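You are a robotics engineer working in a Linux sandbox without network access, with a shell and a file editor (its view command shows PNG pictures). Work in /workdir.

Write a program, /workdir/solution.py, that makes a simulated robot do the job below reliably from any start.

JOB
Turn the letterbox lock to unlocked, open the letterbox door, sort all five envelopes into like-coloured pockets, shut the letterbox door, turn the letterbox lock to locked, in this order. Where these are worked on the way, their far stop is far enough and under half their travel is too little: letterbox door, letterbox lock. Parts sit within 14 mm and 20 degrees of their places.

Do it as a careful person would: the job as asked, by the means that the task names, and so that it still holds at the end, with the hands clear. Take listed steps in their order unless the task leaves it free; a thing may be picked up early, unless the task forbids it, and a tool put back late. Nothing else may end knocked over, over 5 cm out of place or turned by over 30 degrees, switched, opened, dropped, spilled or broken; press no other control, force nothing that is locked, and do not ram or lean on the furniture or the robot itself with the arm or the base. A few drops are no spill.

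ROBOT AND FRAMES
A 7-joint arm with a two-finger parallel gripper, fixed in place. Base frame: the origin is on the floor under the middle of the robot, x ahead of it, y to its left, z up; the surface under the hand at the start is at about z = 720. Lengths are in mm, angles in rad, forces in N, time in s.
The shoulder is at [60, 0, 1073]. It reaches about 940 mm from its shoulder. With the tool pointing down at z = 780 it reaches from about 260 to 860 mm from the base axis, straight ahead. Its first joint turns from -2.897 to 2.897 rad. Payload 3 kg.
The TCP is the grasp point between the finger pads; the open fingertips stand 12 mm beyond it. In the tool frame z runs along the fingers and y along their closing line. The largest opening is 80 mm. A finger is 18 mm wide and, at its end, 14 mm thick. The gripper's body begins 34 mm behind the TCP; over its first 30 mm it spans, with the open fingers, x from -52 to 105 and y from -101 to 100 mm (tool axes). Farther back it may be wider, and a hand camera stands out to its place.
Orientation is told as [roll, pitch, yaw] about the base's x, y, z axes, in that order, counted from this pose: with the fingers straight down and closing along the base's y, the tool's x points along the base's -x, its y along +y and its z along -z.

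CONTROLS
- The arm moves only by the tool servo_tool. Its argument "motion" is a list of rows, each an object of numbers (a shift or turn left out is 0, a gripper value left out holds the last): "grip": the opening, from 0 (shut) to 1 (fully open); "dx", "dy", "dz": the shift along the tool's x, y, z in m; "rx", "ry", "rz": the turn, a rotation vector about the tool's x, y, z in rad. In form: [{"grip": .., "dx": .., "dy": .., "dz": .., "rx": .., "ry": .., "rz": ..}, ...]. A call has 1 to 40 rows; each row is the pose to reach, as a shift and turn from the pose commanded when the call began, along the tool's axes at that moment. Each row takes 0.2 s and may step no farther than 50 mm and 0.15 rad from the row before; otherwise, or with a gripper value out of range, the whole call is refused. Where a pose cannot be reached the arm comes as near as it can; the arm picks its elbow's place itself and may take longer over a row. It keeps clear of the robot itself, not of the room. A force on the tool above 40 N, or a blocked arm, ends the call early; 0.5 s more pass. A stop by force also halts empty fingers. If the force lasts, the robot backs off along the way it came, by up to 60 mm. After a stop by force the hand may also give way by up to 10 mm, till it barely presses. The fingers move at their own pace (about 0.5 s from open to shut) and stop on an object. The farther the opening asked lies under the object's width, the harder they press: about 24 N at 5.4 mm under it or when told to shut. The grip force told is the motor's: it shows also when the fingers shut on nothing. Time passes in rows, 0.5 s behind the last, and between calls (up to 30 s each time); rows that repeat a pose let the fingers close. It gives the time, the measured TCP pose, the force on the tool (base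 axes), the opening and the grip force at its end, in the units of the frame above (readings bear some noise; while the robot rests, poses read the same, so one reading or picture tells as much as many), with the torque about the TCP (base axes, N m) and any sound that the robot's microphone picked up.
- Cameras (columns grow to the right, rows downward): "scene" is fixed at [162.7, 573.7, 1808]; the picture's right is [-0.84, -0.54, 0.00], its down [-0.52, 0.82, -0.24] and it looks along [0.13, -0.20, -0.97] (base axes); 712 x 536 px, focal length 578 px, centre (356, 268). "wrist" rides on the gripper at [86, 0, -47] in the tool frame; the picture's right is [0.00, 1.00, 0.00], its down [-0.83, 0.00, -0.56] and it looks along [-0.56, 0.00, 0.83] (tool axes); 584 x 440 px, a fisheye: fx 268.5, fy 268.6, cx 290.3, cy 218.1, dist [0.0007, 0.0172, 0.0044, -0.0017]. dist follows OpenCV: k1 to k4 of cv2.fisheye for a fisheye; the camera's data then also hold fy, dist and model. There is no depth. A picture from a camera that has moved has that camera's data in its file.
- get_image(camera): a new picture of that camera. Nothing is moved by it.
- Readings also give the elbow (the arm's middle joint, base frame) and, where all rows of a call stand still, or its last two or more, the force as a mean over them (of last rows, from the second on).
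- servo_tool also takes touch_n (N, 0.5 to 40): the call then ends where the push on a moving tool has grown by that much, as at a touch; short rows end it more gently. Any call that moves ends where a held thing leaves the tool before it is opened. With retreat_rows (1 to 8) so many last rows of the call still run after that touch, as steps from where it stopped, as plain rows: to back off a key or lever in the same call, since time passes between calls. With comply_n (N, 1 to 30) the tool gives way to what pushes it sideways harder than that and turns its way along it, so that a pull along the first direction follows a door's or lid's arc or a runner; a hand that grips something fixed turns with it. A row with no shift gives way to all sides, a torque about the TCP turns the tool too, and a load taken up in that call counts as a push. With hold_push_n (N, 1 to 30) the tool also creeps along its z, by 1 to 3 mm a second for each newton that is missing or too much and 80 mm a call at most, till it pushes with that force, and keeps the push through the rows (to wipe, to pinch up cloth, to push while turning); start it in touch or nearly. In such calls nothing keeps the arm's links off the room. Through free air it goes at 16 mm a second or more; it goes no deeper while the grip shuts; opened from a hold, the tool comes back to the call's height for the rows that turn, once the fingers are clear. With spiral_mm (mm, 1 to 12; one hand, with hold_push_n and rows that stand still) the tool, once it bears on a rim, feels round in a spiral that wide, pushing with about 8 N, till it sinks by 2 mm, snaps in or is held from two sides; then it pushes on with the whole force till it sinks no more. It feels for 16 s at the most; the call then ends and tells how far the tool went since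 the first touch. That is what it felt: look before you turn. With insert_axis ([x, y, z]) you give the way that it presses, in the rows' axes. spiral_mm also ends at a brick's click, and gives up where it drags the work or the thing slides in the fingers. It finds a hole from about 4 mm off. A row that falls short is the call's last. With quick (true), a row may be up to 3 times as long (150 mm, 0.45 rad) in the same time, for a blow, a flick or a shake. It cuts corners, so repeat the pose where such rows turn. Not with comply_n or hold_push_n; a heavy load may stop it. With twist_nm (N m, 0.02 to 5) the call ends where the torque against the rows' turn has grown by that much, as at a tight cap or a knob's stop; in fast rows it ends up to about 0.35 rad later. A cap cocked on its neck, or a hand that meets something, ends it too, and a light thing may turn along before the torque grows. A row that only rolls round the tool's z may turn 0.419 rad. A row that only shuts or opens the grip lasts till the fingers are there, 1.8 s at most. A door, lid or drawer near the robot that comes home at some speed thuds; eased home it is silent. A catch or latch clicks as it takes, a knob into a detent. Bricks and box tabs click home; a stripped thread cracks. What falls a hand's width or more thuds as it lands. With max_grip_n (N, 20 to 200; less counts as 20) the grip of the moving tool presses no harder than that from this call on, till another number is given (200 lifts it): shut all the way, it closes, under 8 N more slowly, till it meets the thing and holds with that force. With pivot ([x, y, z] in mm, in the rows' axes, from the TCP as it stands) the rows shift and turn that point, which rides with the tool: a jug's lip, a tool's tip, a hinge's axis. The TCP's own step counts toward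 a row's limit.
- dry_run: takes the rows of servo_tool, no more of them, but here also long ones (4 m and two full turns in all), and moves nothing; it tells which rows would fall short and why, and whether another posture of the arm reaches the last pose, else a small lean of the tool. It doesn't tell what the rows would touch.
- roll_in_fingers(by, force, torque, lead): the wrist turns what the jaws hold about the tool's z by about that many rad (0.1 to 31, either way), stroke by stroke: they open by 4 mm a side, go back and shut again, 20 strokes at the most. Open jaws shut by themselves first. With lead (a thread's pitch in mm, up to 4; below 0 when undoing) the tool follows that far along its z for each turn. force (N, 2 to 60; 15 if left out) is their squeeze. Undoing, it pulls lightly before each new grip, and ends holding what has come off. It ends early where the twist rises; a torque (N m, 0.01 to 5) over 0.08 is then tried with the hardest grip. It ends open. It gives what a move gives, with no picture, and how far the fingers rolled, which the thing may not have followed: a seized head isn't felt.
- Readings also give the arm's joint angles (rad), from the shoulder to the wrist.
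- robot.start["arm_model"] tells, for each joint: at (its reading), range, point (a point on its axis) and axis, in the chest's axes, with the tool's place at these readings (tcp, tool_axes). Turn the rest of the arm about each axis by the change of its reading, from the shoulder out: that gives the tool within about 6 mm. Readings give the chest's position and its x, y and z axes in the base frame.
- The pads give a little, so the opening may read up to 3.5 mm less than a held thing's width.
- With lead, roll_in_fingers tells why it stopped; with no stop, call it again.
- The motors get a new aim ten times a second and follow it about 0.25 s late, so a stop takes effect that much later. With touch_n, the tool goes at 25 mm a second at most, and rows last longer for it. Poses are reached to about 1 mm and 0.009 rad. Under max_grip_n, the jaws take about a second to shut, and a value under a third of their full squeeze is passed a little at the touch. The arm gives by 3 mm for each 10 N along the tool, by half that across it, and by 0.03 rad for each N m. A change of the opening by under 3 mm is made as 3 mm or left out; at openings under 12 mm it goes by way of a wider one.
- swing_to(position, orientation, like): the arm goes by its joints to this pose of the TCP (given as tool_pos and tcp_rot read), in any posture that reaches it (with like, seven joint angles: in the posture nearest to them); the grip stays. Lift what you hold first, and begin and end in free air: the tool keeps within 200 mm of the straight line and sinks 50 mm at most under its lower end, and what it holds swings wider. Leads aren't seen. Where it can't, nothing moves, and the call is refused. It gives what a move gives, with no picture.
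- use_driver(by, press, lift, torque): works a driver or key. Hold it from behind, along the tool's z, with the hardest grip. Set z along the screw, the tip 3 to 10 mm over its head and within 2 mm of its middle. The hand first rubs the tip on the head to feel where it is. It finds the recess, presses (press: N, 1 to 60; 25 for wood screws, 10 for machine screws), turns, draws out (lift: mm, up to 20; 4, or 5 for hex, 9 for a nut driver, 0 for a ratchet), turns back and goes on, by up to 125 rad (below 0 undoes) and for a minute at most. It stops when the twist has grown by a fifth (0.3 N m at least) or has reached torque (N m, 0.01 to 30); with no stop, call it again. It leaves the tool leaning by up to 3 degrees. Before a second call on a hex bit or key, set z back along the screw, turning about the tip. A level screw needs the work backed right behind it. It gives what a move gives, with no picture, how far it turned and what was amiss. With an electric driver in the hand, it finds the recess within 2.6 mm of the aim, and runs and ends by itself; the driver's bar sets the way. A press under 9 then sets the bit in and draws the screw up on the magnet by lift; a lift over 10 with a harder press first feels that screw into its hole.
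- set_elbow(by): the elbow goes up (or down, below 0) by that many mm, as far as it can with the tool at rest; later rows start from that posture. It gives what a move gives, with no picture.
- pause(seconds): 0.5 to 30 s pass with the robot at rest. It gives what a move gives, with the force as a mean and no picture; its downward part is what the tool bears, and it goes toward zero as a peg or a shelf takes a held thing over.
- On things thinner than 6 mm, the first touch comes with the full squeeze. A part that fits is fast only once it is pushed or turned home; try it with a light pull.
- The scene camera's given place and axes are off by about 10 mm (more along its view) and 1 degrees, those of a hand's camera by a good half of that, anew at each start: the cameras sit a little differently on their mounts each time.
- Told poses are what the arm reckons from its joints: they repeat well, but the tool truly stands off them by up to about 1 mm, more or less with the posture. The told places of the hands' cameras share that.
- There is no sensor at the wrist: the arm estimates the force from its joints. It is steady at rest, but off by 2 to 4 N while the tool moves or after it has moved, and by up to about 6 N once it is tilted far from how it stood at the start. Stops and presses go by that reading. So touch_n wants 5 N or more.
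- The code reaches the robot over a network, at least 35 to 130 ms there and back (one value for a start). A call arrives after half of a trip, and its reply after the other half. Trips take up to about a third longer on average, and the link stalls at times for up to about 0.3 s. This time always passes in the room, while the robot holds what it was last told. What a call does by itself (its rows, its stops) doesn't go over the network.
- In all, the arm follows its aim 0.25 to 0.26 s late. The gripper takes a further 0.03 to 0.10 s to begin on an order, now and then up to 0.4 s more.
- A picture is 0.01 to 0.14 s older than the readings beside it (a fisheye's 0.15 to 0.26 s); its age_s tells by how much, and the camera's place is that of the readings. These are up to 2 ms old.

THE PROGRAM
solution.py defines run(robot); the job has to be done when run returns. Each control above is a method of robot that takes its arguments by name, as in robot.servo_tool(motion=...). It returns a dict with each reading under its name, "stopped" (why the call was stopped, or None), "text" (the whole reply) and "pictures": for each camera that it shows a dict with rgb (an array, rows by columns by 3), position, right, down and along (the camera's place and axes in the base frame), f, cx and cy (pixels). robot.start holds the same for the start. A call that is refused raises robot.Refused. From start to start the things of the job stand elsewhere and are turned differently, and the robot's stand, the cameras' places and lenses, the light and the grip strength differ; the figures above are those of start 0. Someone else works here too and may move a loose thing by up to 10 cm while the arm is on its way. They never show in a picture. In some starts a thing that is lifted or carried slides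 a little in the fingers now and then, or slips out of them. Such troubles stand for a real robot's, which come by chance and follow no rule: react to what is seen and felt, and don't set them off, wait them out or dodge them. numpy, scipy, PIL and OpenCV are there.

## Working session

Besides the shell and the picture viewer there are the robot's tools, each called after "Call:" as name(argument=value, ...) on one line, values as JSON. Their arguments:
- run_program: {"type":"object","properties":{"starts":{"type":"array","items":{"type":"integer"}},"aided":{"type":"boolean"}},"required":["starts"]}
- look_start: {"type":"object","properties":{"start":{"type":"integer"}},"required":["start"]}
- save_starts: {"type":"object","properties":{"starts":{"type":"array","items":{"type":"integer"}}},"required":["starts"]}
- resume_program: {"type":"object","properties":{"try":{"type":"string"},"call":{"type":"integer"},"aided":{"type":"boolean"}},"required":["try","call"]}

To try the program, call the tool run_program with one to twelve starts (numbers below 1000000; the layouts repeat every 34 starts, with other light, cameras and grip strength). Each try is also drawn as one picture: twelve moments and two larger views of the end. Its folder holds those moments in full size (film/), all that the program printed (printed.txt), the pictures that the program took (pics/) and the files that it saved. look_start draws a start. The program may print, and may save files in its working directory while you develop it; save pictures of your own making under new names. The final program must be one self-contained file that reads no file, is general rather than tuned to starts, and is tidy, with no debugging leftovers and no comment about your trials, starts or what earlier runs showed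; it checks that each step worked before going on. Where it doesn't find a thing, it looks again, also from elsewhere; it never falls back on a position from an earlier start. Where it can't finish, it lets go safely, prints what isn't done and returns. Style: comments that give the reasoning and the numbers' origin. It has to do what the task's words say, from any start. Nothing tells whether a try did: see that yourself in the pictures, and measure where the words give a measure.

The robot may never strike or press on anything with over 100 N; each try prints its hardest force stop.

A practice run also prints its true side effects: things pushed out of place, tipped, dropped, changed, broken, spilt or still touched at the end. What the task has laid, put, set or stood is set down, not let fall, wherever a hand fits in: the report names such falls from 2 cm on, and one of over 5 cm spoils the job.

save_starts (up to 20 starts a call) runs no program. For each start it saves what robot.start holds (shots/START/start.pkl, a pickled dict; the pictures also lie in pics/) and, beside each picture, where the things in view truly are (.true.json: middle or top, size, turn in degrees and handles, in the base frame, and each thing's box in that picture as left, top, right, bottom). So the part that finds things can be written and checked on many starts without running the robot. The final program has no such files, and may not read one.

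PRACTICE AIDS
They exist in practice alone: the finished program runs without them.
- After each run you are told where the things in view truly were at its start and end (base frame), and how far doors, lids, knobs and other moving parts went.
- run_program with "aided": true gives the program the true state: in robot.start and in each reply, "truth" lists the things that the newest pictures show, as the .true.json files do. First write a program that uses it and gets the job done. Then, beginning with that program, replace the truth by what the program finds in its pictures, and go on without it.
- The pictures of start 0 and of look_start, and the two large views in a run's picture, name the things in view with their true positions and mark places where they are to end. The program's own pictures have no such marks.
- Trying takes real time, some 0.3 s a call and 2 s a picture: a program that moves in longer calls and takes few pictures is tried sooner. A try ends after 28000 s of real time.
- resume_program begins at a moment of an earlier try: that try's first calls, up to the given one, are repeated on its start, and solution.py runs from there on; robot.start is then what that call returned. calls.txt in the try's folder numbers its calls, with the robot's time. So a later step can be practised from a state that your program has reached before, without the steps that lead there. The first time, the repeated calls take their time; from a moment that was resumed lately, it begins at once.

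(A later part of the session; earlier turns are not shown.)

```bash
cd /workdir/dev; cat src/f_job.py src/z_aided.py
```

```text
# ------------------------------------------------------------------ the job

GRIP_DEPTH = 8.0
SLANTS = (45, 51, 38, 56, 32)
AJAR = 30.0
TILTS = (20, 0, 35, 48)


def edge_grip(along, depth, tilt):
    return shift(along, 0, -depth) @ turn('y', -tilt) @ turn('x', 180)


def envelope_outline(size, held):
    return carry(inv(held) @ turn('x', 90), outline(-size[0] / 2, size[0] / 2, -size[1], 0))


SLIDE = [((73.3, -17.3, 99.0), -26, 38, -98), ((48.1, -15.8, 99.4), -22, 42, -85),
         ((31.8, -15.6, 102.0), -16, 47, -75), ((18.6, -16.0, 107.1), -8, 51, -66)]
HOOK = [((21.9, -9.3, 99.4), -2, 52, -63), ((14.7, -9.9, 99.7), 4, 52, -60)]
PULL = [((13.5, -33.0, 104.1), 6, 43, -59), ((13.1, -55.3, 103.4), 10, 36, -57),
        ((2.7, -63.9, 103.9), 16, 36, -49), ((-8.4, -73.1, 104.5), 23, 36, -40),
        ((-10.6, -82.9, 104.0), 28, 36, -34), ((-8.5, -89.5, 101.3), 32, 36, -33)]
UNHOOK = [((14.6, -116.6, 121.0), 34, 36, -33), ((46.3, -163.5, 162.2), 34, 36, -33)]
PINCH = shift(-11, -11, 0) @ turn('z', 62) @ turn('y', -90) @ turn('z', -90)
WITHDRAW = [((15, -10, 2), 34, 48), ((30, -20, 4), 33, 44), ((34, -36, 8), 25, 37),
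            ((38, -55, 14), 14, 31), ((40, -80, 18), 6, 30), ((40, -105, 34), 6, 32)]


class Job:
    def __init__(self, robot):
        self.arm = Arm(robot)
        self.eyes = Eyes(robot, self.arm)
        self.box = self.rack = self.stand = None
        self.door = 0.0
        self.in_stand = {}
        self.filled = {}

    def obstacles(self, worked=''):
        def near(name, part):
            return part if name in worked else NONE

        box, door = self.box, self.box @ door_frame(self.door)
        out = [block(shift(), (-2000, -2000, 0), (2000, 2000, TABLE + (0 if worked else 50)), FINGERS if worked else NONE),
               block(box, (-108, -50, 0), (108, 50, 292), near('box', FLANGE)),
               block(self.rack, (-128, -86, 0), (128, 86, 10), near('rack', FINGERS)),
               block(self.stand, (-118, -58, 0), (118, 58, STAND_TOP), near('stand', FINGERS))]
        if 'door' not in worked:
            out += [block(door, (-92, -50, 14), (92, -39, 278), near('box', FLANGE)),
                    block(door, (-92, -50, 245), (92, -24, 278), near('box', FLANGE)),
                    block(door, (47, -74, 100), (71, -20, 155), near('box', FLANGE))]
        for i, (y, rim) in enumerate(zip(POCKET_Y, POCKET_RIM)):
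            out.append(block(self.rack, (-124, y - 10, 0), (124, y + 10, rim), near('rack', FINGERS)))
            if i in self.filled:
                height, lean = self.filled[i]
                out.append(block(self.rack @ shift(0, y, rim - 30) @ turn('x', -11 * np.sign(lean)),
                                 (-115, -4, 0), (115, 4, height - 30), near('rack', FINGERS)))
        for edge in self.in_stand.values():
            out.append(block(edge, (-111, -3, -CARD[1]), (111, 3, 0), near('stand', FINGERS)))
        return out

    def enter(self, paths, worked='', enough=9):
        """Goes to the start of the best of these paths and gives its index."""
        _, i, q = self.arm.choose(paths, self.obstacles(worked), enough)
        if q is None:
            raise Trouble('out of reach')
        self.arm.travel(q, self.obstacles())
        return i

    # -------------------------------------------------------------- key and door

    def key_grip(self, slant, angle):
        stand_off = 69 + 0.8 * max(0, slant - 51)
        return turn('y', angle, KEY) @ hand((KEY[0], -stand_off, KEY[2]), -slant, 0, -90)

    def turn_key(self, start, end):
        def stroke(slant, start, stop):
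            turning = [self.key_grip(slant, a) for a in np.linspace(start, stop, 18)]
            return [self.box @ T for T in [drawn_back(turning[0], 70)] + turning + [drawn_back(turning[-1], 45)]]

        while start != end:
            stops = (end, 45) if abs(end - start) > 80 else (end,)
            options = [(slant, start, stop) for stop in stops for slant in SLANTS]
            self.arm.grip(80)
            option = options[self.enter([stroke(*o) for o in options], 'box', 3.3)]
            log('key', option)
            self.look('key')
            self.work_key(stroke(*option))
            start = option[2]
            self.look('keyleft')

    def work_key(self, path):
        self.arm.grip(24)
        self.arm.move(path[1:2], 8)
        self.arm.grip(0)
        self.note('gripped')
        self.arm.move(path[2:-1], 5)
        self.note('turned')
        self.arm.grip(24)
        self.arm.move(path[-1:], 8)

    def pull_door(self):
        def stroke(slant):
            arc = [door_frame(a) @ self.key_grip(slant, 90) for a in np.linspace(self.door, AJAR, 8)]
            return [self.box @ T for T in [drawn_back(arc[0], 70)] + arc + [drawn_back(arc[-1], 45)]]

        self.arm.grip(80)
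        slant = SLANTS[self.enter([stroke(s) for s in SLANTS], 'box', 3.3)]
        self.look('pull')
        self.work_key(stroke(slant))
        self.door = AJAR
        self.look('pulled')

    def push_door(self, target):
        opening = target > self.door
        # The finger's edge that touches the door, and how far behind the door it comes down.
        edge, side, lead = ((70, -36, 256), -27, -9) if opening else ((70, -50, 278), -59, 9)

        def stroke(flip, tilt):
            def at(angle):
                return (door_frame(angle) @ turn('x', -tilt * np.clip((angle - 20) / 70, 0, 1), edge)
                        @ shift(70, side, 268) @ turn('z', 90 + flip) @ turn('x', 180))

            arc = [at(a) for a in np.linspace(self.door + lead, target, 24)]
            off = at(target + lead / 2)
            return [self.box @ T for T in [drawn_back(arc[0], 70)] + arc + [off, drawn_back(off, 70)]]

        options = [(flip, tilt) for tilt in (0, 10, 20) for flip in (0, 180)]
        self.arm.grip(0)
        option = options[self.enter([stroke(*o) for o in options], 'box door', 3.6)]
        log('push', option)
        path = stroke(*option)
        self.arm.move(path[1:2], 12)
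        self.arm.move(path[2:-4], 8)
        self.arm.move(path[-4:-1], 3)
        self.arm.move(path[-1:], 20)
        self.door = target
        self.look('pushed')

    def view_door(self):
        self.arm.grip(80)
        for n, (position, yaw, pitch, roll) in enumerate((
                ((0, -170, 250), 0, 55, 0), ((90, -150, 240), 35, 52, 0), ((20, -170, 250), -20, 45, -75),
                ((0, -140, 230), 0, 50, -40), ((-90, -150, 240), -35, 52, 0), ((0, -140, 230), 0, 50, 40),
                ((-20, -170, 250), 20, 45, 75), ((0, -200, 270), 0, 38, 180))):
            try:
                self.enter([[self.box @ hand(position, yaw, pitch, roll)]])
            except Trouble as e:
                log('view', n, e)
                continue
            self.look('door%d' % n)

    def survey(self):
        for azimuth in (45, 10):
            T = turn('z', azimuth - 90) @ hand((0, 430, 1200), 0, 90, 0)
            low = [block(shift(), (-2000, -2000, 0), (2000, 2000, TABLE + 310))]
            self.arm.travel(self.arm.choose([[T]], low, 9)[2], low)
            self.look('survey%d' % azimuth, True)

    def view_top(self, frame, height, tag):
        poses = [[frame @ turn('z', 90 + flip) @ hand((0, -back, height + up), 0, pitch, 0)]
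                 for pitch, back, up in ((90, 30, 160), (75, 80, 160), (60, 130, 160)) for flip in (0, 180)]
        log('top', tag, self.enter(poses, enough=3.6))
        self.look(tag)

    # -------------------------------------------------------------- envelopes from the stand

    def way_into(self, pocket, size, held, flip, lean, short=0):
        """Tool poses that put an envelope into a pocket, one lower corner before the other."""
        length, height = size

        def at(forward, sunk, dip):
            foot = shift(0, POCKET_Y[pocket] - max(sunk, 0) * np.tan(np.radians(lean)) / 2, POCKET_RIM[pocket] - sunk)
            foot = foot @ shift(y=max(-sunk - 30, 0) * np.tan(np.radians(lean)))
            return (self.rack @ foot @ turn('x', -lean) @ turn('z', flip) @ shift(forward)
                    @ turn('y', dip, (-length / 2, 0, 0)) @ shift(z=height) @ held)

        ahead = min((POCKET_LENGTH - length) / 2, 9)
        down = at(-short / 8, POCKET_DEPTH + 2 - short, np.degrees(short / length))
        return [at(-10, -110, 6), at(-10, -36, 6), at(-10, -9, 6), at(ahead, -9, 6), at(ahead, 8, 6),
                at(0, 16, 0), down, drawn_back(down, 110)]

    def best_way_into(self, pocket, size, grips, least=2.2):
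        """The merit, the grip and the further arguments of way_into that suit the arm best."""
        best = (0, None, None)
        for short in (0, 16, 32):
            ways = [(flip, self.side * lean, short) for lean in (7, 10, 12.5) for flip in (0, 180)]
            for n, held in enumerate(grips):
                paths = [self.way_into(pocket, size, held, *way) for way in ways]
                merit, i, _ = self.arm.choose(paths, self.obstacles('rack'), 3.4)
                if merit - short / 40 > best[0]:
                    best = (merit - short / 40, n, ways[i])
                if merit > 3.4:
                    break
            if best[0] > least:
                break
        return best

    def choose_side(self, pocket):
        filled, merits = self.filled, []
        for self.side in (-1, 1):
            self.filled = {p: (CARD[1], self.side) for p in range(5) if p != pocket}
            merits.append(self.best_way_into(pocket, LETTER[::-1], [edge_grip(-104, 11, t) for t in TILTS])[0])
            if merits[0] > 2.6:
                break
        self.filled, self.side = filled, (-1, 1)[np.argmax(merits)]
        log('order', (merits + [0])[:2] + [self.side])

    def place(self, pocket, size, held):
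        arm = self.arm
        option = self.best_way_into(pocket, size, [held])[2]
        if option is None:
            raise Trouble('out of reach')
        self.enter([self.way_into(pocket, size, held, *option)], 'rack')
        log('place', option)
        self.look('rack%d' % pocket)
        path = self.way_into(pocket, size, held, *option)
        arm.move(path[1:2], 15)
        self.look('rim%d' % pocket)
        if arm.move(path[2:6], 4, touch_n=7):
            log('EARLY TOUCH')
        touched = arm.move(path[6:7], 4, touch_n=7)
        log('touched', touched, (arm.pose[:3, 3] - path[6][:3, 3]).round(1), arm.reply['wrist_force'])
        self.note('in')
        arm.grip(10)
        arm.load = ()
        arm.move([drawn_back(arm.aim, 30)], 8)
        arm.move(path[7:], 25)
        self.filled[pocket] = size[1], option[1]
        self.look('placed%d' % pocket)

    def sort_card(self, slot, pocket):
        arm = self.arm

        def taking(flip, along):
            T = self.in_stand[slot] @ turn('z', flip) @ edge_grip(along, GRIP_DEPTH, 0)
            return [drawn_back(T, 140), T, drawn_back(T, 150)]

        best = (0, None)
        for along in (0, -45, 45, -85, 85):
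            held = edge_grip(along, GRIP_DEPTH, 0)
            merit = min(arm.choose([taking(0, along), taking(180, along)], self.obstacles('stand'), 3.6)[0],
                        self.best_way_into(pocket, CARD, [held])[0]) - abs(along) / 200
            if merit > best[0]:
                best = (merit, along)
            if merit > 3.0:
                break
        if best[1] is None:
            raise Trouble('out of reach')
        along = best[1]
        held = edge_grip(along, GRIP_DEPTH, 0)
        log('along', best)
        arm.grip(14)
        flip = 180 * self.enter([taking(0, along), taking(180, along)], 'stand')
        self.look('stand%d' % slot)
        path = taking(flip, along)
        arm.move([drawn_back(path[1], 30)], 20)
        if arm.move(path[1:2], 5, touch_n=8):
            log('TOUCH at pick')
        arm.grip(0)
        self.note('gripped')
        arm.move([drawn_back(path[1], 40)], 8)
        arm.move(path[2:], 20)
        del self.in_stand[slot]
        arm.load = envelope_outline(CARD, held)
        self.look('lifted%d' % slot)
        self.place(pocket, CARD, held)
        self.view_top(self.rack, 150, 'rackafter%d' % pocket)

    # -------------------------------------------------------------- the letter

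    def hook_path(self):
        slide, hook, pull, unhook = ([hand(*row) for row in rows] for rows in (SLIDE, HOOK, PULL, UNHOOK))
        way_in = [shift(-8) @ drawn_back(slide[0], 130), shift(-6) @ drawn_back(slide[0], 16),
                  drawn_back(slide[0], 12)]
        return [self.box @ T for T in way_in + slide + hook + pull + unhook]

    def tip_letter(self):
        arm = self.arm
        slide, hook, pull, unhook = ([hand(*row) for row in rows] for rows in (SLIDE, HOOK, PULL, UNHOOK))
        way_in = [shift(-8) @ drawn_back(slide[0], 130), shift(-6) @ drawn_back(slide[0], 16),
                  drawn_back(slide[0], 12)]
        arm.grip(80)
        self.enter([[self.box @ hand((10, -170, 240), 0, 50, 0)]])
        self.look('open')
        self.enter([[self.box @ T for T in way_in + slide + hook + pull + unhook]], 'box')
        self.look('prehook')
        for part, step in ((way_in[:2], 10), (way_in[2:] + slide[:1], 4), (slide[1:], 4), (hook, 4), (pull, 8),
                           (unhook[:1], 5), (unhook[1:], 10)):
            arm.move([self.box @ T for T in part], step)
            self.note('hook')
        self.look('tipped')

    def take_letter(self):
        arm = self.arm

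        def strokes(end):
            corner, slew, lean = self.letter
            at = letter_frame(corner, slew + 2, lean) @ shift(0, -7, 1) @ turn('x', 33) @ shift(z=-2) @ PINCH
            out = [shift(*at[:3, 3] + by) @ letter_frame((0, 0, 0), s, l) @ shift(11, 11, 0) @ PINCH
                   for by, s, l in WITHDRAW + [(end, 6, 32)]]
            way_in = [shift(5, -15) @ drawn_back(at, 80), drawn_back(at, 35), at]
            return [self.box @ T for T in way_in], [self.box @ T for T in out]

        arm.grip(80)
        ends = ((80, -140, 130), (120, -135, 150), (60, -140, 60))
        end = ends[self.enter([sum(strokes(end), []) for end in ends], 'box', 3.3)]
        self.look('prepinch')
        way_in, out = strokes(end)
        arm.grip(64)
        arm.move(way_in[:2], 10)
        arm.move(way_in[2:], 4)
        arm.grip(14)
        arm.grip(0)
        self.note('pinched')
        arm.move(out[:5], 6)
        arm.move(out[5:], 15)
        arm.load = carry(inv(PINCH), outline(-120, 0, -230, 0))
        self.look('taken')

    def steepen_grip(self, pocket):
        arm = self.arm
        size = LETTER[::-1]

        def held(tilt):
            return edge_grip(-104, 11, tilt)

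        def stroke(spot, yaw, tilt):
            def at(u):
                corner = spot @ turn('z', yaw) @ shift(-5 * u, 0, 3 * u)
                dip = 12 * (1 - u)
                return corner @ turn('y', dip) @ shift(-size[0] / 2, 0, size[1]) @ held(62 + (tilt - 62) * u)

            turning = [at(u) for u in np.linspace(0, 1, 8)]
            return [raised(turning[0], 130)] + turning + [raised(turning[-1], 130)]

        load, arm.load = arm.load, ()
        merits, n, _ = self.best_way_into(pocket, size, [held(t) for t in TILTS])
        if n is None:
            raise Trouble('out of reach')
        tilt = TILTS[n]
        options = [(self.stand @ turn('z', yaw) @ shift(30, 0, STAND_TOP), 0) for yaw in (20, 160, -20, -160, 50, 130, -50, -130)]
        _, i, q = arm.choose([stroke(*o, tilt) for o in options], self.obstacles('table'), 3.6)
        arm.load = load
        if q is None:
            raise Trouble('out of reach')
        log('steepen', i, tilt, round(merits, 1))
        arm.travel(q, self.obstacles())
        path = stroke(*options[i], tilt)
        self.look('presteep')
        arm.move([raised(path[1], 25)], 15)
        arm.move(path[1:2], 5)
        self.note('down')
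        arm.move(path[2:-1], 5)
        self.note('pivoted')
        arm.move(path[-1:], 12)
        arm.load = envelope_outline(size, held(tilt))
        self.look('steep')
        self.place(pocket, size, held(tilt))

    def run(self):
        arm = self.arm
        arm.move([raised(arm.pose, max(0, 1150 - arm.pose[2, 3]))])
        self.look('survey', True)
        self.survey()
        self.view_door()
        self.view_top(self.rack, 100, 'racktop')
        self.view_top(self.stand, 100, 'standtop')
        self.turn_key(0, 90 + KEY_PLAY)
        self.pull_door()
        self.push_door(DOOR_STOP + 1)
        self.door = DOOR_STOP
        self.enter([[self.box @ hand((10, -170, 240), 0, 50, 0)]])
        self.look('opened')
        self.choose_side(0)
        for slot, pocket in ((2, 1), (0, 2), (3, 3), (1, 4)):
            for _ in range(3):
                try:
                    self.sort_card(slot, pocket)
                    break
                except Slipped:
                    log('SLIPPED card', slot)
                    arm.load = ()
                    arm.move([raised(arm.pose, 100)])
                    self.look('slipped', True)
                    log([(k, v['centre'], v['tilt'], v['yaw']) for k, v in self.eyes.truth.items() if 'envel' in k])
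                    if slot not in self.in_stand:
                        break
        self.tip_letter()
        self.take_letter()
        self.steepen_grip(0)
        self.view_top(self.rack, 150, 'rackend')
        self.enter([[self.box @ hand((10, -170, 240), 0, 50, 0)]])
        self.look('empty')
        self.push_door(-0.5)
        self.door = 0
        self.turn_key(90, -KEY_PLAY)


import pickle
def log(*a):
    print(*a,file=open('log.txt','a'))
    if str(a[0]).startswith(('REF','OTHER','SLIP','EARLY','TOUCH','pinched','taken')): print(*a)
class Eyes:
    def __init__(s, robot, arm): s.robot=robot; s.arm=arm; s.truth={}; s.n=0
def _upd(s, r):
    tr=r.get('truth')
    if tr:
        for t in (tr['things'] if isinstance(tr,dict) else tr): s.eyes.truth[t['name']]=t
def _note(s, tag):
    _upd(s,s.arm.reply);t=s.eyes.truth;b=t.get('letterbox',{});o=''
    if 'brown envelope' in t and s.box is not None:
        e=t['brown envelope'];o=f"{carry(inv(s.box),e['centre']).round(1)} y{e['yaw']-yaw_of(s.box):.0f} t{e['tilt']} {e['foot_top_z']}"
    log(tag,'t',s.arm.reply['time_s'],'op',s.arm.opening,s.arm.reply['grasp_force'],'box',b.get('centre'),b.get('yaw'),b.get('tilt'),'door',t.get('letterbox door',{}).get('now'),'lock',t.get('letterbox lock',{}).get('now'),'env',o,s.arm.reply.get('sound',''))
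def _look(s, tag, scene=False):
    e=s.eyes;ps={};s.arm.reply=e.robot.pause(seconds=0.7)
    for cam in (('scene','wrist') if scene else ('wrist',)):
        r=e.robot.get_image(camera=cam);ps[cam]=dict(r['pictures'][cam]);_upd(s,r)
    if tag=='survey': _upd(s,e.robot.start)
    t=e.truth
    for cam,p in ps.items():
        p.update(T=s.arm.pose,q=s.arm.joints,opening=s.arm.opening,truth=dict(t));im=p.pop('rgb');n=f'v{e.n:02d}_{tag}_{cam}'
        cv2.imwrite(n+'.png',im[...,::-1]);pickle.dump(p,open(n+'.pkl','wb'))
    e.n+=1
    if 'letterbox' in t: b=t['letterbox'];s.box=on_table(*b['centre'][:2],b['yaw'])
    else:
        d=t['letterbox door'];pv=np.array(d['pivot'][:2]);h=np.array(d['handles'][0][:2]);a=np.degrees(np.arctan2(*(h-pv)[::-1])-np.arctan2(-62.6+44.7,145))
        s.box=on_table(*pv,a)@shift(86,44.7)
    b=t['sorting rack'];s.rack=on_table(*b['centre'][:2],b['yaw'])
    names=('purple','teal','red','orange')
    if s.stand is None:
        E=np.array([t[c+' envelope']['centre'][:2] for c in names]);s.stand=on_table(*E.mean(0),t['red envelope']['yaw'])@shift(0,-2);s.in_stand=dict.fromkeys(range(4))
    if 'letter stand' in t: b=t['letter stand'];s.stand=on_table(*b['centre'][:2],b['yaw'])
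    for i in s.in_stand:
        b=t[names[i]+' envelope'];s.in_stand[i]=shift(*b['centre'])@turn('z',b['yaw'])@turn('x',-5)@shift(z=55)
    if 'brown envelope' in t:
        b=t['brown envelope'];c=carry(inv(s.box),b['centre']);lean=b['tilt']-90
        ph=(yaw_of(s.box)+90-b['yaw']+180)%360-180
        s.letter=(c+carry(letter_frame((0,0,0),32,lean),(60,115,0)),32,lean)
    s.note(tag)
Job.note=_note;Job.look=_look
def run(robot):
    j=Job(robot)
    if len(j.arm.reply.get('truth') or [])==0: print('no truth')
    try: j.run()
    except Trouble as e:
        import traceback;traceback.print_exc(file=__import__('sys').stdout)
```

```bash
cd /workdir/dev; cat lib.py; cat v4.py; cat mont.py; ls ../runs/028_start15 | head -100; ls ../runs
```

```text
import sys,glob,pickle,time,os
for f in 'a_base b_plan c_arm d_things e1_view'.split(): exec(open(f'/workdir/dev/src/{f}.py').read())
from mont import mont
np.set_printoptions(precision=1,suppress=True,linewidth=200)
def load(f):
    p=pickle.load(open(f,'rb'));p['rgb']=cv2.imread(f[:-3]+'png')[...,::-1];p['tag']=f.split('/')[-1].split('_')[1];p['file']=f;return p
def pics(run,tag='*',cam='wrist'): return [load(f) for f in sorted(glob.glob(f'/workdir/runs/{run}/v*_{tag}_{cam}.pkl'))]
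def true(p,name):
    b=p['truth'][name];return on_table(*b['centre'][:2],b['yaw'])
RUNS=sorted({f.split('/')[3] for f in glob.glob('/workdir/runs/0*/v06_door5_wrist.pkl')})
def save(name,ims,cols,scale=1):
    h=max(i.shape[0] for i in ims);w=max(i.shape[1] for i in ims);ims=[np.pad(np.clip(i,0,255).astype(np.uint8) if i.ndim==3 else np.clip(i,0,255).astype(np.uint8)[...,None].repeat(3,2),((0,h-i.shape[0]+2),(0,w-i.shape[1]+2),(0,0))) for i in ims]
    ims+=[0*ims[0]]*(-len(ims)%cols);o=np.vstack([np.hstack(ims[i:i+cols]) for i in range(0,len(ims),cols)])
    cv2.imwrite('/workdir/dev/'+name,cv2.resize(o[...,::-1],None,fx=scale,fy=scale,interpolation=cv2.INTER_AREA if scale<1 else cv2.INTER_CUBIC))
def ticks(im,xs,ys,step=10,gain=1):
    im=np.clip(im*gain,0,255).astype(np.uint8).copy();o=im.copy()
    for vals,ax in((xs,0),(ys,1)):
        for u in range(int(np.ceil(min(vals)/step))*step,int(max(vals))+1,step):
            c=int(round((u-vals[0])/(vals[1]-vals[0])));cv2.line(o,*(((c,0),(c,9999)) if ax==0 else((0,c),(9999,c))),(255,255,0) if u%(5*step)==0 else(0,255,255),1)
            if u%(2*step)==0:
                for I in(im,o): cv2.putText(I,str(u),(c-8,im.shape[0]-3) if ax==0 else(0,c+4),0,.35,(255,0,0),1)
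    return cv2.addWeighted(im,.78,o,.22,0)
exec(open('v3.py').read().split('for r in RUNS')[0].replace("    def mis(v):","    def mis(v):\n        v=v.copy();v[14]=v[8]=0").replace("v[8:]*10","v[8:]*3"))
np.set_printoptions(precision=2)
for r in sys.argv[1:]:
    A=pics(r,'[dlk]*a');Bp=pics(r,'[dlk]*b');B=true(Bp[-1],'letterbox');print(r)
    sh=[]
    for a,b in zip(A,Bp):
        pa=cv2.goodFeaturesToTrack(a['rgb'][60:280,150:430,1].copy(),200,.02,5)+np.float32([150,60]);pb=cv2.calcOpticalFlowPyrLK(a['rgb'][...,1].copy(),b['rgb'][...,1].copy(),pa,None)[0]
        sh.append((a['tag'],round(float(np.median(np.linalg.norm(pa-pb,axis=2))),2),round(float(apart(a['T'],b['T'])[0]),1)))
    print(sh)
    for name,ps in(('all a',A),('all b',Bp),('d b',[p for p in Bp if p['tag'][0]=='d']),('l b',[p for p in Bp if p['tag'][0]=='l']),('lk b',[p for p in Bp if p['tag'][0]!='d'])):
      for mode in(0,1):
        f=cal(ps,B,mode);print(' ',name,mode,f.x[:8],f.x[9:14],np.median(abs(f.fun)).round(2))
import sys,cv2,numpy as np
def mont(files,out,cols=3,scale=1.0,labels=None):
    ims=[cv2.imread(f) if isinstance(f,str) else f for f in files]
    h=max(i.shape[0] for i in ims); w=max(i.shape[1] for i in ims)
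    rows=(len(ims)+cols-1)//cols
    M=np.zeros((rows*h,cols*w,3),np.uint8)
    for k,i in enumerate(ims):
        i=i.copy()
        lab=labels[k] if labels else (files[k][-34:] if isinstance(files[k],str) else str(k))
        cv2.putText(i,str(lab),(4,16),0,0.55,(0,255,255),1,cv2.LINE_AA)
        M[k//cols*h:k//cols*h+i.shape[0],k%cols*w:k%cols*w+i.shape[1]]=i
    if scale!=1: M=cv2.resize(M,None,fx=scale,fy=scale,interpolation=cv2.INTER_AREA if scale<1 else cv2.INTER_CUBIC)
    cv2.imwrite(out,M)
if __name__=='__main__':
    mont(sys.argv[4:],sys.argv[1],int(sys.argv[2]),float(sys.argv[3]))
calls.txt
film
film.png
log.txt
pics
printed.txt
solution.py
v00_survey_scene.pkl
v00_survey_scene.png
v00_survey_wrist.pkl
v00_survey_wrist.png
v01_survey45_scene.pkl
v01_survey45_scene.png
v01_survey45_wrist.pkl
v01_survey45_wrist.png
v02_survey10_scene.pkl
v02_survey10_scene.png
v02_survey10_wrist.pkl
v02_survey10_wrist.png
v03_door0_wrist.pkl
v03_door0_wrist.png
v04_door1_wrist.pkl
v04_door1_wrist.png
v05_door2_wrist.pkl
v05_door2_wrist.png
v06_door3_wrist.pkl
v06_door3_wrist.png
v07_door4_wrist.pkl
v07_door4_wrist.png
v08_door5_wrist.pkl
v08_door5_wrist.png
v09_door6_wrist.pkl
v09_door6_wrist.png
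v10_door7_wrist.pkl
v10_door7_wrist.png
v11_racktop_wrist.pkl
v11_racktop_wrist.png
v12_standtop_wrist.pkl
v12_standtop_wrist.png
v13_key_wrist.pkl
v13_key_wrist.png
v14_keyleft_wrist.pkl
v14_keyleft_wrist.png
v15_pull_wrist.pkl
v15_pull_wrist.png
v16_pulled_wrist.pkl
v16_pulled_wrist.png
v17_pushed_wrist.pkl
v17_pushed_wrist.png
v18_opened_wrist.pkl
v18_opened_wrist.png
v19_stand2_wrist.pkl
v19_stand2_wrist.png
v20_lifted2_wrist.pkl
v20_lifted2_wrist.png
v21_rack1_wrist.pkl
v21_rack1_wrist.png
v22_rim1_wrist.pkl
v22_rim1_wrist.png
v23_placed1_wrist.pkl
v23_placed1_wrist.png
v24_rackafter1_wrist.pkl
v24_rackafter1_wrist.png
v25_stand0_wrist.pkl
v25_stand0_wrist.png
v26_lifted0_wrist.pkl
v26_lifted0_wrist.png
v27_rack2_wrist.pkl
v27_rack2_wrist.png
v28_rim2_wrist.pkl
v28_rim2_wrist.png
v29_placed2_wrist.pkl
v29_placed2_wrist.png
v30_rackafter2_wrist.pkl
v30_rackafter2_wrist.png
v31_stand3_wrist.pkl
v31_stand3_wrist.png
v32_lifted3_wrist.pkl
v32_lifted3_wrist.png
v33_rack3_wrist.pkl
v33_rack3_wrist.png
v34_rim3_wrist.pkl
v34_rim3_wrist.png
v35_placed3_wrist.pkl
v35_placed3_wrist.png
v36_rackafter3_wrist.pkl
v36_rackafter3_wrist.png
v37_stand1_wrist.pkl
v37_stand1_wrist.png
v38_lifted1_wrist.pkl
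v38_lifted1_wrist.png
v39_rack4_wrist.pkl
v39_rack4_wrist.png
v40_rim4_wrist.pkl
v40_rim4_wrist.png
v41_placed4_wrist.pkl
v41_placed4_wrist.png
v42_rackafter4_wrist.pkl
v42_rackafter4_wrist.png
v43_open_wrist.pkl
002_start1
004_start0
005_start0
006_start32
007_start32
008_start32
009_start32
010_start32
011_start32
012_start32
013_start32
014_start32
015_start32
016_start32
017_start32
018_start32
019_start32
020_start32
021_start0
022_start0
023_start0
023_start7
023_start9
024_start0
025_start0
025_start1
025_start2
025_start3
025_start4
025_start5
025_start6
025_start8
026_start10
026_start11
026_start12
026_start13
026_start14
026_start4
027_start12
027_start14
027_start46
028_start15
028_start16
028_start17
028_start18
028_start19
028_start20
028_start21
028_start4
029_start4
```

```bash
cd /workdir/dev; R=../runs/028_start15; python mont.py /tmp/m.png 3 0.9 $R/v00_survey_scene.png $R/v01_survey45_scene.png $R/v02_survey10_scene.png $R/v00_survey_wrist.png $R/v01_survey45_wrist.png $R/v02_survey10_wrist.png
```

```text
(no output)
```

View /tmp/m.png

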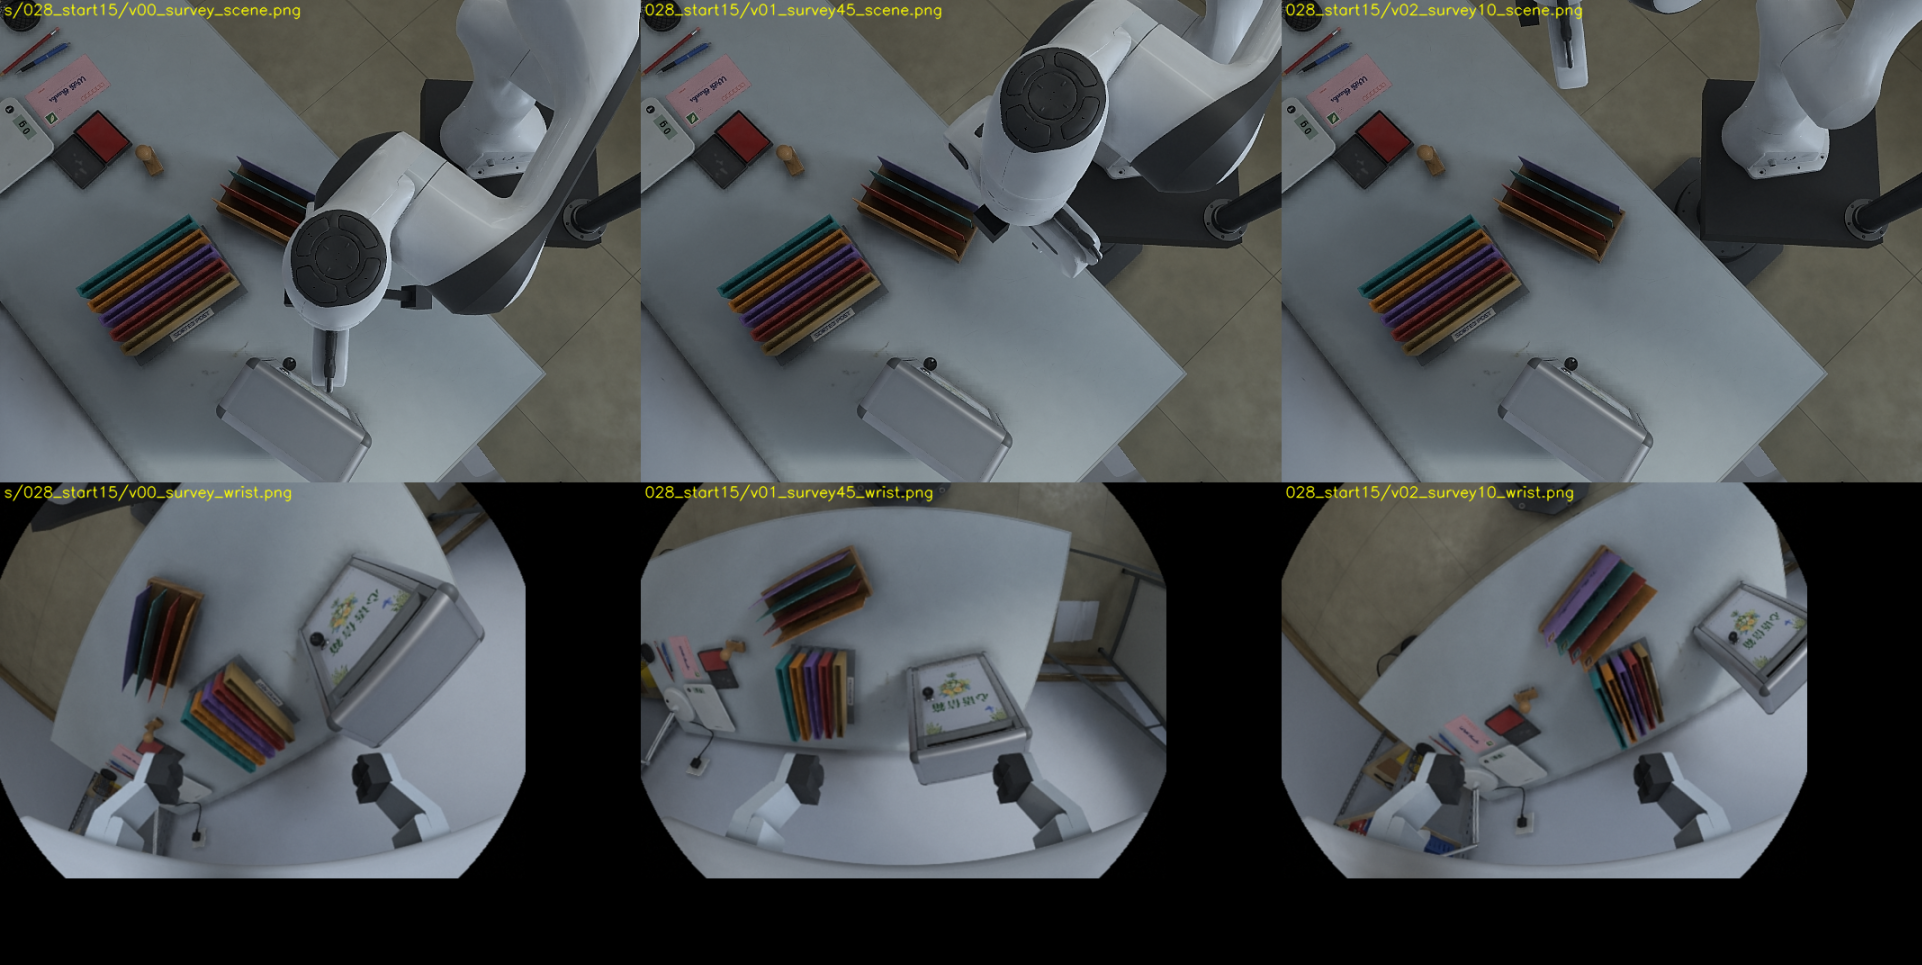

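```bash
cd /workdir/dev; R=../runs/028_start16; ls $R | grep png | tr '\n' ' ' | cut -c1-50; python mont.py /tmp/m.png 4 0.8 $R/v*_{door0,door1,door2,door7,racktop,standtop,key,keyleft,pull,pulled,pushed,opened}_wrist.png;  python mont.py /tmp/m2.png 4 0.8 $R/v*_{stand2,lifted2,rack1,rim1,placed1,rackafter1,prehook,tipped,prepinch,taken,steep,rackend}_wrist.png; cat v3.py
```

```text
film.png v00_survey_scene.png v00_survey_wrist.png
exec(open('lib.py').read())
xs,zs=np.arange(-75,75,.4),np.arange(35,247,.4);sift=cv2.SIFT_create(contrastThreshold=.02)
def cal(ps,box,mode):
    panel=box@upright(PANEL_Y);found=[];views=[View(p) for p in ps];Q=np.array([p['q'] for p in ps]);F0=inv(link_frames(Q)[:,8])
    for view in views:
        g=cv2.normalize(view.flatten(panel,xs,zs).mean(2),None,0,255,cv2.NORM_MINMAX,cv2.CV_8U);k,d=sift.detectAndCompute(g,None)
        s=np.array([(*q.pt,0) for q in k])*.4+(xs[0],zs[0],0);found.append((s,d,carry(inv(view.pose)@panel,s)))
    pairs=[]
    for i,j in zip(*np.triu_indices(len(views),1)):
        (si,li,ri),(sj,lj,rj)=found[i],found[j]
        a,b=np.array([(m.queryIdx,m.trainIdx) for m,n in cv2.BFMatcher().knnMatch(li,lj,2) if m.distance<.7*n.distance],int).reshape(-1,2).T
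        k=(np.linalg.norm(si[a]-sj[b],axis=1)<30)&(np.linalg.norm(si[a,:2]-KEY[::2],axis=1)>25);pairs.append((i,ri[a[k]],j,rj[b[k]]))
    told=np.array([v.told for v in views])
    def mis(v):
        pl=box@shift(y=v[6])@turn('z',v[7])@upright(PANEL_Y);C=link_frames(Q+np.radians(v[8:15])*(mode>0))[:,8]@F0@told@twist(v)
        return np.concatenate([(meet_plane(pl,C[i],a)-meet_plane(pl,C[j],b)).ravel() for i,a,j,b in pairs]+[v[:6]*.03,v[8:]*10])
    v=np.zeros(15)
    for sc in(3,.3): f=least_squares(mis,v,loss='soft_l1',f_scale=sc);v=f.x
    return f
for r in RUNS:
    ps=pics(r,'door?');B=true(ps[-1],'letterbox')
    f=cal(ps,B,1);print(r,f.x[:8].round(2).tolist(),f.x[8:].round(2).tolist(),np.median(abs(f.fun)).round(2))
```

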